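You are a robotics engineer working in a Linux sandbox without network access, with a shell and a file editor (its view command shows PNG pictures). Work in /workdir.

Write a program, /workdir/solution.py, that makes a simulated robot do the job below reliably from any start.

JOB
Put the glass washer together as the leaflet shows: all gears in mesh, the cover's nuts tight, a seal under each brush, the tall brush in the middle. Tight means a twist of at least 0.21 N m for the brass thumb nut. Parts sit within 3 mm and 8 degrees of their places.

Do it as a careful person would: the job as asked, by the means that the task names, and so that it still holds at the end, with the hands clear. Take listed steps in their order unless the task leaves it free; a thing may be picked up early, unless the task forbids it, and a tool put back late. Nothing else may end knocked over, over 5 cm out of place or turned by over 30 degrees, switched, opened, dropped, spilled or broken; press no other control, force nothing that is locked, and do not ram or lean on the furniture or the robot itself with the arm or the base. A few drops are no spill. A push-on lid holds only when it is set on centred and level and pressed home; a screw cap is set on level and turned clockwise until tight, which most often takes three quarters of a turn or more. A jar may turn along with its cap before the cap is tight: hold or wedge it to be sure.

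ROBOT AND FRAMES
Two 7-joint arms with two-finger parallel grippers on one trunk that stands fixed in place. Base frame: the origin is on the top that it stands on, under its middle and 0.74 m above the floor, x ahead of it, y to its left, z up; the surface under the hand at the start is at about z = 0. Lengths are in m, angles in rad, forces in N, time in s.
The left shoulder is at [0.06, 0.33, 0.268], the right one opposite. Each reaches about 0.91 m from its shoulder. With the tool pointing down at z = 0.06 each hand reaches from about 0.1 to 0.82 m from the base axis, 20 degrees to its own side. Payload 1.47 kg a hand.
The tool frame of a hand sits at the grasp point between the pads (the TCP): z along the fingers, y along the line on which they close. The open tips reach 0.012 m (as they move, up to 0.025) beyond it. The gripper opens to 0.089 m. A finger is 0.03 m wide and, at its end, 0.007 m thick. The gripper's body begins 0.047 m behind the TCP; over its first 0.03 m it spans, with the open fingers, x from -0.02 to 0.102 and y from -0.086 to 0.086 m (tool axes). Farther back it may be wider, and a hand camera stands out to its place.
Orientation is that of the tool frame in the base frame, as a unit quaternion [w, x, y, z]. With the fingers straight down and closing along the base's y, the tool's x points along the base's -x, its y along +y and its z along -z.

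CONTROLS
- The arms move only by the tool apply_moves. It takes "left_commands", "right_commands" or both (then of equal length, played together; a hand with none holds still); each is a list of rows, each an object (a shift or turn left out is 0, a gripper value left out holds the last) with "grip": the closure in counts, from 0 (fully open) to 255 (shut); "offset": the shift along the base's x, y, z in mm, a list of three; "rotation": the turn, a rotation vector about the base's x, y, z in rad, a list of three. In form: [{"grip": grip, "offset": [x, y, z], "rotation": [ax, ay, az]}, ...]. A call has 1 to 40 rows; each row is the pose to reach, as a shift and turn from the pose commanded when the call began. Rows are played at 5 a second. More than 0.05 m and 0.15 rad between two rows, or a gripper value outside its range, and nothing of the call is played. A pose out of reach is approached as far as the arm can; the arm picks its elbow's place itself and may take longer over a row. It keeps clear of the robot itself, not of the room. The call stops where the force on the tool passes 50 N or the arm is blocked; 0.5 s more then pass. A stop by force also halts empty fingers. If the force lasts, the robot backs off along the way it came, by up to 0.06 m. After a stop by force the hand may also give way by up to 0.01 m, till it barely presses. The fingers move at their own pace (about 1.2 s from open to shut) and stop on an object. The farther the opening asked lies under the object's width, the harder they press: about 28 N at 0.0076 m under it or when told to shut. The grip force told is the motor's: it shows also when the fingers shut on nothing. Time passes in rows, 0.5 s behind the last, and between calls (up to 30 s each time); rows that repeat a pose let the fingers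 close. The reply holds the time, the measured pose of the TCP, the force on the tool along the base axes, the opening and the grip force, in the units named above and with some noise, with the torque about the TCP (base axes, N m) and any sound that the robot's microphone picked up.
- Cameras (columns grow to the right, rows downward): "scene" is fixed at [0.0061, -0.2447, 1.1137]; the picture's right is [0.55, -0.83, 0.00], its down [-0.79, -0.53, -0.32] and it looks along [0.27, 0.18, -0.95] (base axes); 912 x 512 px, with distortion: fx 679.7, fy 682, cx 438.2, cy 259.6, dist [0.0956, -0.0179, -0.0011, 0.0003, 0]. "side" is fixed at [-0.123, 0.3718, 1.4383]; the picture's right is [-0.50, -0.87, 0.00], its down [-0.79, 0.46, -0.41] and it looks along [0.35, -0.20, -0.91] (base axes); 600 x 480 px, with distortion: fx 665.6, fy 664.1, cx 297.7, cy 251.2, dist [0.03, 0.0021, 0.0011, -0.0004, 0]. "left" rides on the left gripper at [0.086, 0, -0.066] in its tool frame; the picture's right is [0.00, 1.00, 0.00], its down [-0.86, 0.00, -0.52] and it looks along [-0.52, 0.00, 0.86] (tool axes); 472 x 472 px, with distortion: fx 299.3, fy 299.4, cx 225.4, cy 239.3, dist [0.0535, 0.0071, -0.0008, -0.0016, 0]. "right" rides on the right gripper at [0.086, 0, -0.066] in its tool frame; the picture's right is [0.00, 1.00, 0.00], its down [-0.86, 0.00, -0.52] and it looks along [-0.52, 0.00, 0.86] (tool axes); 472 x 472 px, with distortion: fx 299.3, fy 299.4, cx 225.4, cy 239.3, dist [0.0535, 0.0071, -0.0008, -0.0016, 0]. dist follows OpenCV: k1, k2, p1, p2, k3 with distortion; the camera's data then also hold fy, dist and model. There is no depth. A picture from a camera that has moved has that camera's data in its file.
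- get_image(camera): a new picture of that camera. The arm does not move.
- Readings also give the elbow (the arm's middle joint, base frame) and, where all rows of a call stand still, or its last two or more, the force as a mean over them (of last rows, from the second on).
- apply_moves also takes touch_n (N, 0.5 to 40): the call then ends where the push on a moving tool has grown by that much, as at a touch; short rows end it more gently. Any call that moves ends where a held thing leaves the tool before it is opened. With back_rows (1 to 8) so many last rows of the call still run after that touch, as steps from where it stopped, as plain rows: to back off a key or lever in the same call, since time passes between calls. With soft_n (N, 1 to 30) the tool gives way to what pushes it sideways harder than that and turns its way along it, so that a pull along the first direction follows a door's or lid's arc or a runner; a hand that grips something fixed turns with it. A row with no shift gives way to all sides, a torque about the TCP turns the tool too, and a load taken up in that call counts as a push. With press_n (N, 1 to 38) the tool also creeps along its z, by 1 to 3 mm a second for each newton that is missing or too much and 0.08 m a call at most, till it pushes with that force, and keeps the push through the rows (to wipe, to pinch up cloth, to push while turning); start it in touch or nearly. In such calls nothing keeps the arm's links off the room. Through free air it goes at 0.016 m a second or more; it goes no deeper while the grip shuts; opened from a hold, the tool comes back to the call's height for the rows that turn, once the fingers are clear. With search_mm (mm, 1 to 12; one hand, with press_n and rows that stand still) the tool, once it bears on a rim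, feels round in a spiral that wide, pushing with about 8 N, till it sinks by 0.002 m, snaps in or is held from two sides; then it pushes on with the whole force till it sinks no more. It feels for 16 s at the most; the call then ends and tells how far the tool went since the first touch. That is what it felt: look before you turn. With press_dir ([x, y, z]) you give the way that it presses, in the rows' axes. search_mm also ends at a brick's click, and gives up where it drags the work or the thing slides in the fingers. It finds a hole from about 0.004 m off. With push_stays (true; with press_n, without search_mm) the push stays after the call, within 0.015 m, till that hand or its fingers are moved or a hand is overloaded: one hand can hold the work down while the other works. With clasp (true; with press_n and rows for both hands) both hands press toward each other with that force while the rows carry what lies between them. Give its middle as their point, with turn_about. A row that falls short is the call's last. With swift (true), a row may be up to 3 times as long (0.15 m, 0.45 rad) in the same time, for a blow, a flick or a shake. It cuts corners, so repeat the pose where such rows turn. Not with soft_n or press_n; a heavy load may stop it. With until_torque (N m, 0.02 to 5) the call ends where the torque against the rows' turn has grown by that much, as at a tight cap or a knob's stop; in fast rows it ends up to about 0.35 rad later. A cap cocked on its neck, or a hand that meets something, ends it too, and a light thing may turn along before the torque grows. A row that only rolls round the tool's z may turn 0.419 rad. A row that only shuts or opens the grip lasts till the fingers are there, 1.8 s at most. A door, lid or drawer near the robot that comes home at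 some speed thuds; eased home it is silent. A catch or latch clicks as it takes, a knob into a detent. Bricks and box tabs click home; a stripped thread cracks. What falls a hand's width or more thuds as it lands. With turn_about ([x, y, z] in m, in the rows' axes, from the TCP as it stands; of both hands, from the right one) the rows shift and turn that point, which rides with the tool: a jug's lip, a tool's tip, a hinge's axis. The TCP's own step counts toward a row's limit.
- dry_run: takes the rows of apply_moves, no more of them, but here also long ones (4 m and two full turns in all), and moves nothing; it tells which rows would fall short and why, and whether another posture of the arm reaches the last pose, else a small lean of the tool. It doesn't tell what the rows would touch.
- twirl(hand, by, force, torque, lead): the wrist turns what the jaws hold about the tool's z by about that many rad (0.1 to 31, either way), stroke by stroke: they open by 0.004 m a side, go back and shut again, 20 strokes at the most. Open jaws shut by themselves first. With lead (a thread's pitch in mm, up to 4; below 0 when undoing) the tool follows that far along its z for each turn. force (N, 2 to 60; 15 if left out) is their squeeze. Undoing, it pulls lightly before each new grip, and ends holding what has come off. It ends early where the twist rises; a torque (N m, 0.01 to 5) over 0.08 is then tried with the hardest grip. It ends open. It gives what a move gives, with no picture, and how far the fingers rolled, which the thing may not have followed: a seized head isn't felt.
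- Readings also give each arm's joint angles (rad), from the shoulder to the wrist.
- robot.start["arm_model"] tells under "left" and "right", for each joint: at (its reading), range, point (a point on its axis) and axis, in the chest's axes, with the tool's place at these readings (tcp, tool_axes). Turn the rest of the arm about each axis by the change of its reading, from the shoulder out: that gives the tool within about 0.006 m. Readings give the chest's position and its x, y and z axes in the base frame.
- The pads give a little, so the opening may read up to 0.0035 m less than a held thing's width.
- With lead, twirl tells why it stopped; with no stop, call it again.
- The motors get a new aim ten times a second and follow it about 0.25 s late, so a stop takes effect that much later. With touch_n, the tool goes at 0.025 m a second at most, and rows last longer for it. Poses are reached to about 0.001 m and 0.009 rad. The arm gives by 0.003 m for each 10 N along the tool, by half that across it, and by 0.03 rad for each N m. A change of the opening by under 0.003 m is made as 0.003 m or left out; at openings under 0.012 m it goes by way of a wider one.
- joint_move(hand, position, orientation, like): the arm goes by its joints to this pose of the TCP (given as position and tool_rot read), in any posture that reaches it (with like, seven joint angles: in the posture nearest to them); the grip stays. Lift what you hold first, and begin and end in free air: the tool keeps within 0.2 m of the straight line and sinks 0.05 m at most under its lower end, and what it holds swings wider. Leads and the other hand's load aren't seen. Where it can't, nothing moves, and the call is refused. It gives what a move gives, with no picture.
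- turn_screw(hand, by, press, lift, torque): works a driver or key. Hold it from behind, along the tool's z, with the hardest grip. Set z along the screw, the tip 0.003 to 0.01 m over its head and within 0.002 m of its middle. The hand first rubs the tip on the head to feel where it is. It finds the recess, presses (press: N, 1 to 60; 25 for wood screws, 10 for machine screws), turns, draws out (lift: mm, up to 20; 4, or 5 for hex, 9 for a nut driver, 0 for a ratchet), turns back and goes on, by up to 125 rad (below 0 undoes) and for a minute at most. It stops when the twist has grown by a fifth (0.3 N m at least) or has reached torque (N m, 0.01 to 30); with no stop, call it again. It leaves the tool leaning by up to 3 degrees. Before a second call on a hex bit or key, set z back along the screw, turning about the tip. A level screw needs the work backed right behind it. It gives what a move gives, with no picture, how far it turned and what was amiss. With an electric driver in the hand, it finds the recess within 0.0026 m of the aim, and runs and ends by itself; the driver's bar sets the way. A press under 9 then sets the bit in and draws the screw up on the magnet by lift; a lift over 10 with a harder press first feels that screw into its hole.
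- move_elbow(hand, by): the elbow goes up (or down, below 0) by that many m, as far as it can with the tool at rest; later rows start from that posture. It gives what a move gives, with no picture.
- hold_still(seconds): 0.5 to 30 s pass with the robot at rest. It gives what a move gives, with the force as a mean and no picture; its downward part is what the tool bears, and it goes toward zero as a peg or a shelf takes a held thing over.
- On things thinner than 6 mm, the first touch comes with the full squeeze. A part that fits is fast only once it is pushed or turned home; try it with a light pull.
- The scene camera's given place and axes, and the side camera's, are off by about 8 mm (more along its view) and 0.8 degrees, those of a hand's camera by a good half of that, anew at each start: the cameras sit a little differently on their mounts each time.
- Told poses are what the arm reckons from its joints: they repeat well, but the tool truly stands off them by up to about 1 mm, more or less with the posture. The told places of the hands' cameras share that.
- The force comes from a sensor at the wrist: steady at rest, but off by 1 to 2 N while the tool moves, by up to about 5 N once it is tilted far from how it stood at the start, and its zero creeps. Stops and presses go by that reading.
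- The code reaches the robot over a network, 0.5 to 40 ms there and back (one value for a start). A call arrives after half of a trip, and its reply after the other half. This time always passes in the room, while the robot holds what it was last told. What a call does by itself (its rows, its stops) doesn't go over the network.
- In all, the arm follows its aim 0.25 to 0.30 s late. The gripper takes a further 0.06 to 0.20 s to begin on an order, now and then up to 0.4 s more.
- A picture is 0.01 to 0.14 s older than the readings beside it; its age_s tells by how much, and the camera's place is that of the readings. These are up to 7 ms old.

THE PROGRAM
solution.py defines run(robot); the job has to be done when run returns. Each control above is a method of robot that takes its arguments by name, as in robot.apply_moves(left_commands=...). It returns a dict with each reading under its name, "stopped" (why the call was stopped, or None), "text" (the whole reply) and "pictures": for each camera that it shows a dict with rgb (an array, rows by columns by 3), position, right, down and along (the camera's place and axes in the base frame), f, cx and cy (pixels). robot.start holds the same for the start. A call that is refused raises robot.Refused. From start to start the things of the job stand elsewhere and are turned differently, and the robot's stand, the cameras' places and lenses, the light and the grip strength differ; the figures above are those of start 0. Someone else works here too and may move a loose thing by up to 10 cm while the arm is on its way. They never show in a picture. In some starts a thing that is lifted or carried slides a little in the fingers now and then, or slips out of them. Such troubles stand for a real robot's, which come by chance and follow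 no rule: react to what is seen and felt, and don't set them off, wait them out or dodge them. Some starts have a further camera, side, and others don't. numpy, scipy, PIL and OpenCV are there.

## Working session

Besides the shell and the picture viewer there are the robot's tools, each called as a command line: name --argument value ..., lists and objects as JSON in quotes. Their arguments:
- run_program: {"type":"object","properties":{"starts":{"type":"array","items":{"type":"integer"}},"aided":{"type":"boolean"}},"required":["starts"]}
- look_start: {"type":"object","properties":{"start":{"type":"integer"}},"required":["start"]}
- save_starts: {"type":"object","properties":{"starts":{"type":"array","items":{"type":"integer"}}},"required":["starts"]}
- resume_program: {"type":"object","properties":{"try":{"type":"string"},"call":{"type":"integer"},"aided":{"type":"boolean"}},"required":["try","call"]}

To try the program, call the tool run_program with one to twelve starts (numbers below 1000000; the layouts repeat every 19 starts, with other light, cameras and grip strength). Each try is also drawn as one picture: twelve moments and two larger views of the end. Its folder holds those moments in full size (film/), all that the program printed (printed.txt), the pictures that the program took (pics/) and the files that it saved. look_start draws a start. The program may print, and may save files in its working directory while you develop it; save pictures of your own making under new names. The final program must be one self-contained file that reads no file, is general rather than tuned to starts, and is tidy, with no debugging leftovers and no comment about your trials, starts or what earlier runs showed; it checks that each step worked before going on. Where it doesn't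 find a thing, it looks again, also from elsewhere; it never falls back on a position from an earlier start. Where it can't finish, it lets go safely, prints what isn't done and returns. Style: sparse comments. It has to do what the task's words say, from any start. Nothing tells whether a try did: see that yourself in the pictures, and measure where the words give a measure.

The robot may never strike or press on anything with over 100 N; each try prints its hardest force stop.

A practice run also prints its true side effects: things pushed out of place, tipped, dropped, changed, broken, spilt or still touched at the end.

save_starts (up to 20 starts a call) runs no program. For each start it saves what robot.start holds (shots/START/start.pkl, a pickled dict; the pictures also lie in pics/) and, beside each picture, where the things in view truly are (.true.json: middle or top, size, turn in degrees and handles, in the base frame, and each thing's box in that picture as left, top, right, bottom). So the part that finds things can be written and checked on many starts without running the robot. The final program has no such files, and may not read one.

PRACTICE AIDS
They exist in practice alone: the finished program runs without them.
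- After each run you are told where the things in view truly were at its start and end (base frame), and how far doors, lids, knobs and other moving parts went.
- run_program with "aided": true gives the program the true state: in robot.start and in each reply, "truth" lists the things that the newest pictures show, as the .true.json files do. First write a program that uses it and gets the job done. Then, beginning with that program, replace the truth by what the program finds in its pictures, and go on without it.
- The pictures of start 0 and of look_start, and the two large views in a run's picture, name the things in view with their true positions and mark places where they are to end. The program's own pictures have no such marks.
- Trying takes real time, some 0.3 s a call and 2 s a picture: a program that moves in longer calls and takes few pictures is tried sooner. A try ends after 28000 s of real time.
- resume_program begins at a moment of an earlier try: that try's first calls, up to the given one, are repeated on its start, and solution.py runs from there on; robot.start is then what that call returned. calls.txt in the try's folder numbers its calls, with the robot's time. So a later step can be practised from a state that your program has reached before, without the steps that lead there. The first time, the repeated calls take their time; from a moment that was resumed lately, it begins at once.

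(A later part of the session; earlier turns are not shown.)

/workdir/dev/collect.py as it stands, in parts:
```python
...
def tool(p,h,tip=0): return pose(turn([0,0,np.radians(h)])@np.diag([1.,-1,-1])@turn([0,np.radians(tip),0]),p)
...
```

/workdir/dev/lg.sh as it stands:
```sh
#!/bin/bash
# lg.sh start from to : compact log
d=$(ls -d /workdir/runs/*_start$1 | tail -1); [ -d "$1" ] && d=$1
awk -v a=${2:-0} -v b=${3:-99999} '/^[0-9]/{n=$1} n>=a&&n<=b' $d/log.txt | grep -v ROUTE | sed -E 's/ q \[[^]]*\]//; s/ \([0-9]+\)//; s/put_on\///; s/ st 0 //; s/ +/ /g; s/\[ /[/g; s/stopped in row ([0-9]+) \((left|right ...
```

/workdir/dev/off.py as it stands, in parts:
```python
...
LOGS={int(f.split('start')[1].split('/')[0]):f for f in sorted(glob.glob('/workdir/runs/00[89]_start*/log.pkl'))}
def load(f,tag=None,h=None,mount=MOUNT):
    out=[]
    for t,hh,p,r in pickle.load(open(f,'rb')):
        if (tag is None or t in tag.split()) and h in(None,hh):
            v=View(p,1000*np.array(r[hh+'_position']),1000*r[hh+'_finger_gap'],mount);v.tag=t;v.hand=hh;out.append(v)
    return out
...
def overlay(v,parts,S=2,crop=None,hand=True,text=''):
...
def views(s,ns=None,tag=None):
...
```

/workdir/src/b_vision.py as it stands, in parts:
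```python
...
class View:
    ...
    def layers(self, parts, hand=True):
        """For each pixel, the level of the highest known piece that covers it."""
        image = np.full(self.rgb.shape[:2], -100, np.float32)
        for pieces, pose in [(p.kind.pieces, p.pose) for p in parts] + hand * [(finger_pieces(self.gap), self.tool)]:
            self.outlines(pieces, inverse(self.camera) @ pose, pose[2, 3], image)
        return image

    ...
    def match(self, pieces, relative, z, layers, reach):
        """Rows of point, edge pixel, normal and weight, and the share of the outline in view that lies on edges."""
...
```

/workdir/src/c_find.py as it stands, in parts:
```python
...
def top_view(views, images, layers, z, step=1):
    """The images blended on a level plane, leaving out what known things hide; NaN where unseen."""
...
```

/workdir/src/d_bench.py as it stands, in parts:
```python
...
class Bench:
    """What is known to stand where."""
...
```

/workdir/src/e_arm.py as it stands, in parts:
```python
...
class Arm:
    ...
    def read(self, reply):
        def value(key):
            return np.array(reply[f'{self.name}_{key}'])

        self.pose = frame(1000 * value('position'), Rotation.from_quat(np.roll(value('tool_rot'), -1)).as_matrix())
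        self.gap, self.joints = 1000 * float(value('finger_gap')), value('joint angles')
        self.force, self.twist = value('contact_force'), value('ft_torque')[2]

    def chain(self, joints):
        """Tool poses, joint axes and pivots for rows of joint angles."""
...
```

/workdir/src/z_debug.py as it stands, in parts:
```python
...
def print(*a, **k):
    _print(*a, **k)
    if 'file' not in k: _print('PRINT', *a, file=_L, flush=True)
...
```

View /workdir/runs/010_start35/film.png

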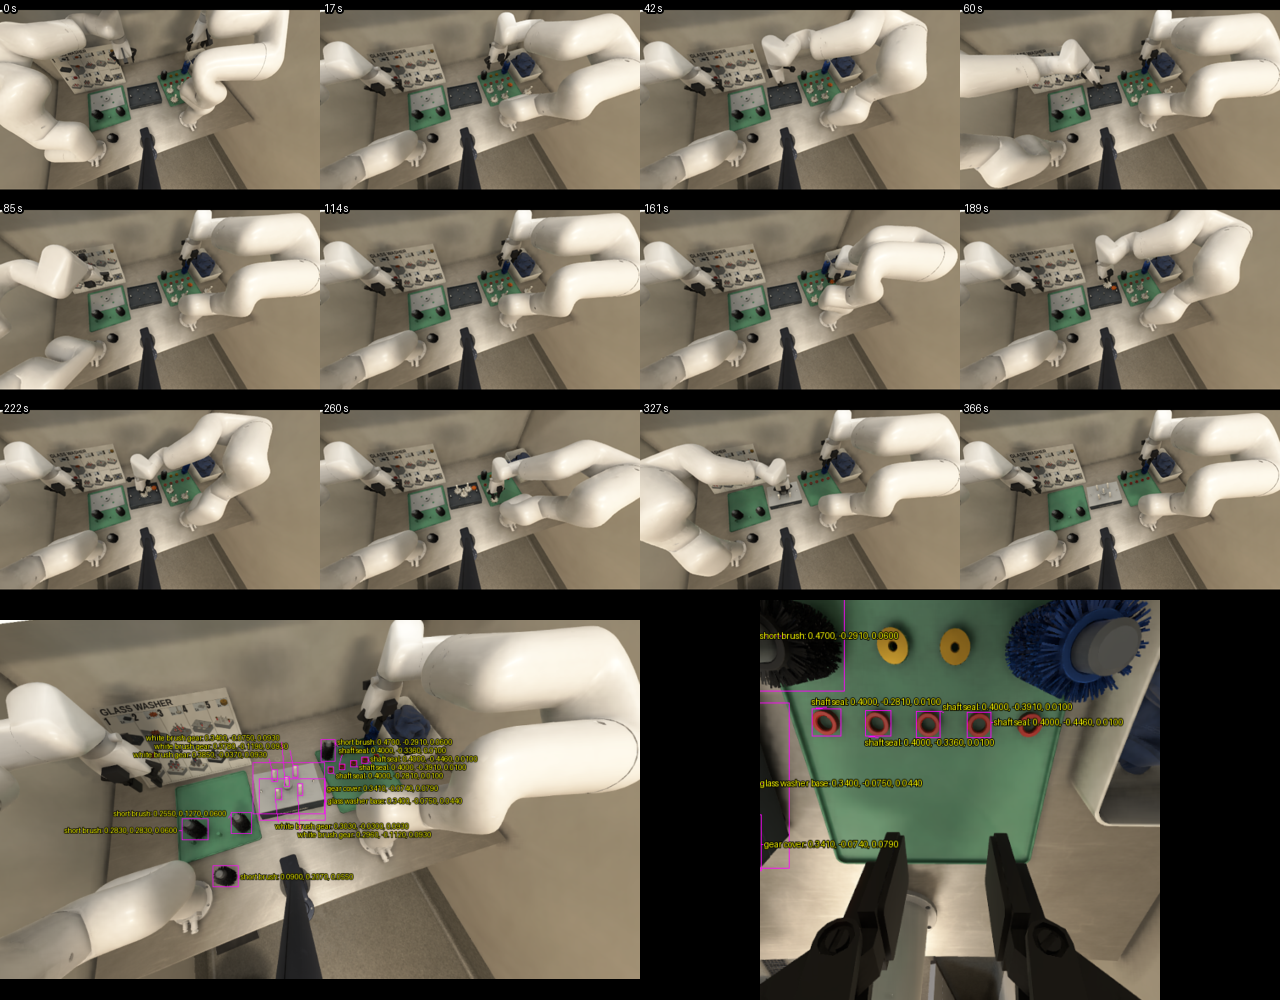

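```bash
cd /workdir
grep -A1 -B1 -E "^30[56] " runs/010_start33/log.txt | cut -c1-600
cat > /tmp/t.py <<'EOF'
exec(open('/workdir/dev/off.py').read())
class R: start=pickle.load(open('/workdir/shots/14/start.pkl','rb'))
b=Bench();a=Arm(R,'left',b)
import re
for l in open('/workdir/runs/010_start33/log.txt'):
    if re.match(r'30[56] ',l):
        q=np.array(re.search(r'q \[([^]]*)\]',l).group(1).split(),float)
        T,ax,pv=a.chain(q[None]);print(q);print(pv[0].round(),'\n',ax[0,3],ax[0,4])
EOF
export OMP_NUM_THREADS=1 OPENBLAS_NUM_THREADS=1; python /tmp/t.py; ls shots/14/pics runs/010_start33/film
```

```text
  ROUTE hazard 5.4 stops 2 [0.5  0.43 0.   1.71 0.   1.   0.1 ]
305 424.2 (762) l put_on/take/travel [542.  264.4 190.6] h-13.4/-0.9 gap 89.0 g 0.0 F [-0.3 -0.6 -0.2] M 0.010 q [ 0.1   0.1   0.03  2.02 -0.01  1.03 -0.1 ] st 0 stopped (left hand): the arm was blocked; the commanded pose is now the measured one {'the left forearm leant on something, up to 134 N': '', 'hardest press of base, trunk or arm so far': '133 N', 'stops so far': 1}
PRINT Trying again: stopped (left hand): the arm was blocked; the commanded pose is now the measured one
--
  ROUTE hazard 4.8 stops 2 [0.5  0.43 0.   1.71 0.   1.   0.1 ]
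306 426.6 (765) l put_on/take/travel [539.8 242.3 177.6] h-14.5/-0.9 gap 89.0 g 0.0 F [-0.1 -0.4 -0.6] M 0.010 q [ 0.13  0.12  0.05  2.04 -0.01  0.99 -0.07] st 0 stopped (left hand): the arm was blocked (forearm on something outside); the commanded pose is now the measured one {'the left forearm leant on something, up to 62 N': '', 'hardest press of base, trunk or arm so far': '133 N', 'stops so far': 2}
PRINT Stopped: stopped (left hand): the arm was blocked (forearm on something outside); the commanded pose is now the measured one
[ 0.1   0.1   0.03  2.02 -0.01  1.03 -0.1 ]
[[ 60. 330. 268.]
 [ 60. 330. 268.]
 [ 89. 327. 560.]
 [141. 320. 554.]
 [471. 277. 442.]
 [471. 277. 442.]
 [545. 267. 344.]] 
 [ 0.13  0.99 -0.  ] [-0.85  0.11  0.52]
[ 0.13  0.12  0.05  2.04 -0.01  0.99 -0.07]
[[ 60. 330. 268.]
 [ 60. 330. 268.]
 [ 95. 325. 559.]
 [146. 316. 553.]
 [469. 257. 427.]
 [469. 257. 427.]
 [542. 243. 329.]] 
 [ 0.18  0.98 -0.01] [-0.82  0.15  0.56]
runs/010_start33/film:
00_0s.png
01_25s.png
02_45s.png
03_72s.png
04_96s.png
05_127s.png
06_166s.png
07_206s.png
08_244s.png
09_302s.png
10_355s.png
11_428s.png

shots/14/pics:
000_left.json
000_left.png
000_left.true.json
000_right.json
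000_right.png
000_right.true.json
000_scene.json
000_scene.png
000_scene.true.json
```

```bash
cd /workdir && cat > /tmp/t.py <<'EOF'
exec(open('/workdir/dev/off.py').read())
V=views(33,(287,290,293,296))
ims=[cv2.resize(overlay(v,[],1,text=str(v.tool[:3,3].round())),(456,456)) for v in V.values()]
a=cv2.imread('runs/010_start33/pics/000_scene.png');b=cv2.resize(cv2.imread('runs/010_start33/film/11_428s.png'),(912,512))
cv2.imwrite('/tmp/a.png',np.vstack([np.hstack([cv2.resize(a,(912,512)),b]),np.hstack(ims)]))
EOF
export OMP_NUM_THREADS=1 OPENBLAS_NUM_THREADS=1; python /tmp/t.py
```

```text
(no output)
```

View /tmp/a.png

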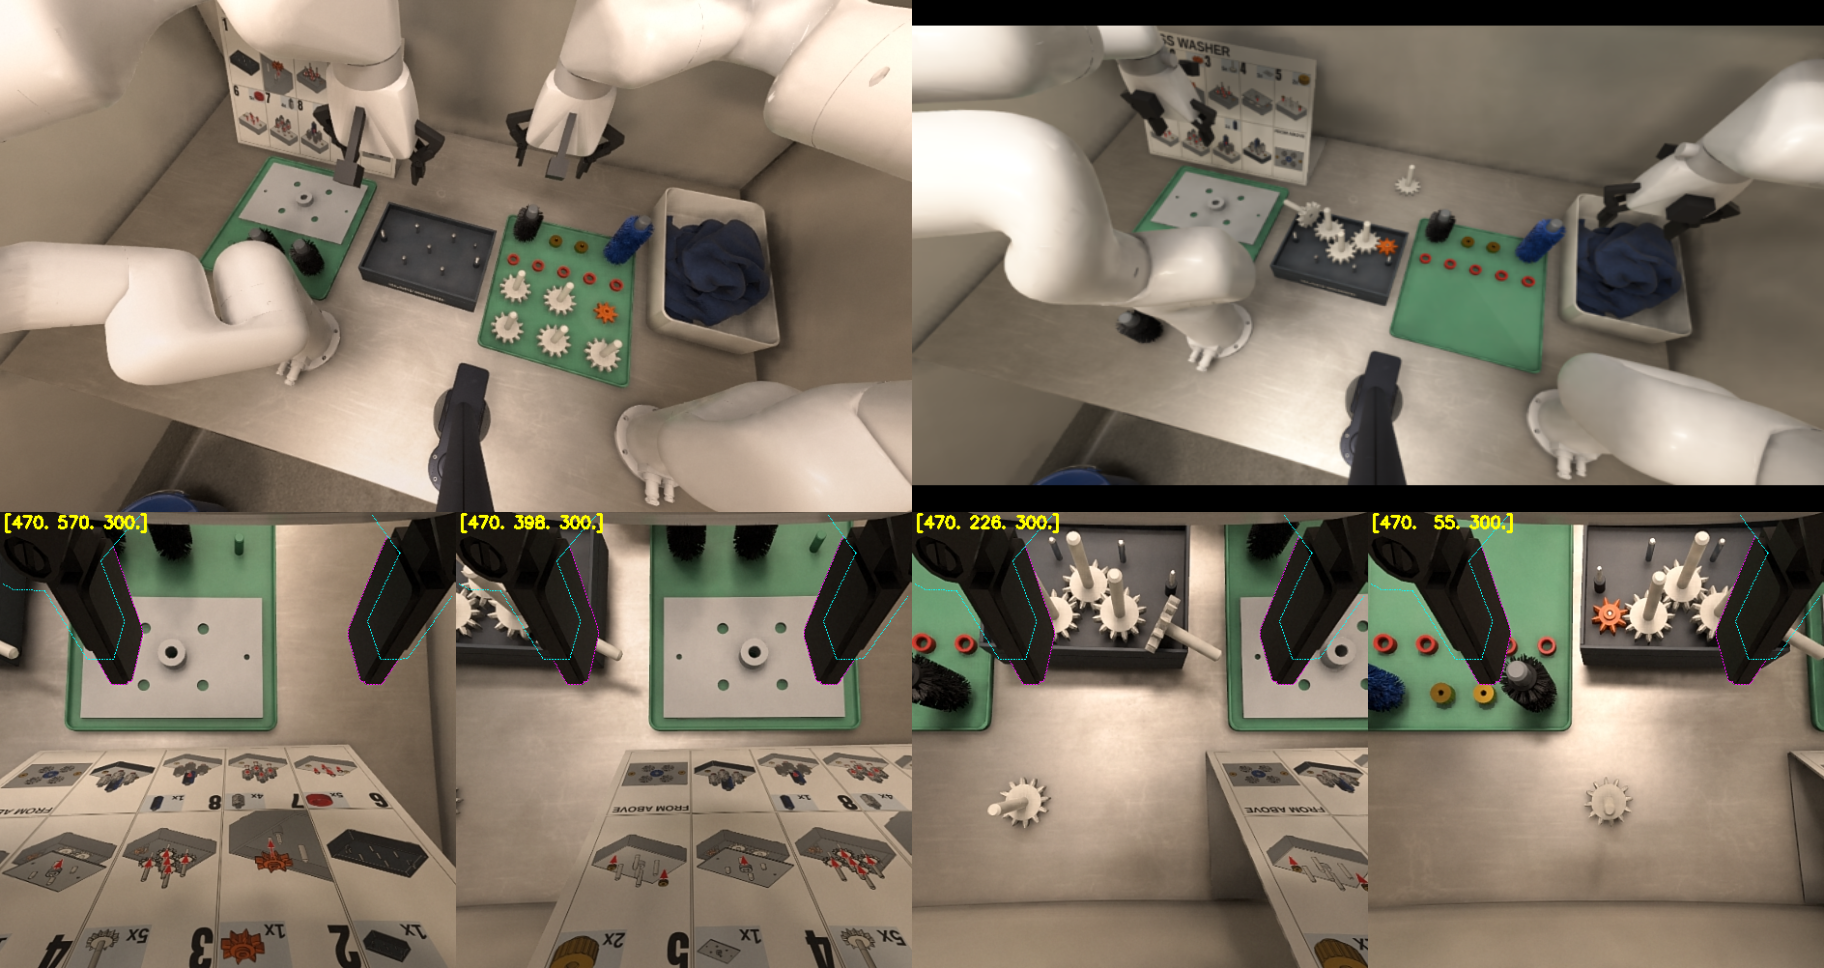

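```bash
cd /workdir && cat > /tmp/t.py <<'EOF'
exec(open('/workdir/dev/off.py').read())
a=cv2.imread('runs/010_start33/film/11_428s.png');print(a.shape)
h,w=a.shape[:2]
c1=cv2.resize(a[int(.15*h):int(.55*h),int(.72*w):int(.95*w)],(600,600),interpolation=cv2.INTER_CUBIC)
b=cv2.imread('runs/010_start35/film/07_189s.png');c2=cv2.resize(b[int(.1*h):int(.55*h),int(.35*w):int(.6*w)],(600,600),interpolation=cv2.INTER_CUBIC)
b=cv2.imread('runs/010_start35/film/02_42s.png');c3=cv2.resize(b[int(.08*h):int(.53*h),int(.35*w):int(.6*w)],(600,600),interpolation=cv2.INTER_CUBIC)
ims=[]
for s,f in sorted(LOGS.items()):
    V=load(f,'survey')
    if len(V)<3: continue
    for v in V:
        m=MOUNTS.get((s,v.hand)) if isinstance(MOUNTS,dict) else None
        if m is not None: v.mount=m
    L=[v.layers([]) for v in V]
    im=np.dstack([top_view(V,[v.rgb[...,k] for v in V],L,0) for k in (2,1,0)])
    im=np.nan_to_num(im).astype(np.uint8).transpose(1,0,2)[::-1,::-1].copy()
    cv2.putText(im,str(s),(5,350),0,.8,(0,255,255),2);ims.append(cv2.resize(im,(600,300),interpolation=cv2.INTER_AREA))
while len(ims)%3: ims.append(ims[0]*0)
ims=ims[:12]
cv2.imwrite('/tmp/a.png',np.vstack([np.hstack([c1,c2,c3])]+[np.hstack(ims[i:i+3]) for i in range(0,len(ims),3)]))
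print(list(MOUNTS)[:3])
EOF
export OMP_NUM_THREADS=1 OPENBLAS_NUM_THREADS=1; python /tmp/t.py
```

```text
(400, 640, 3)
[(0, 'left'), (0, 'right'), (1, 'left')]
```

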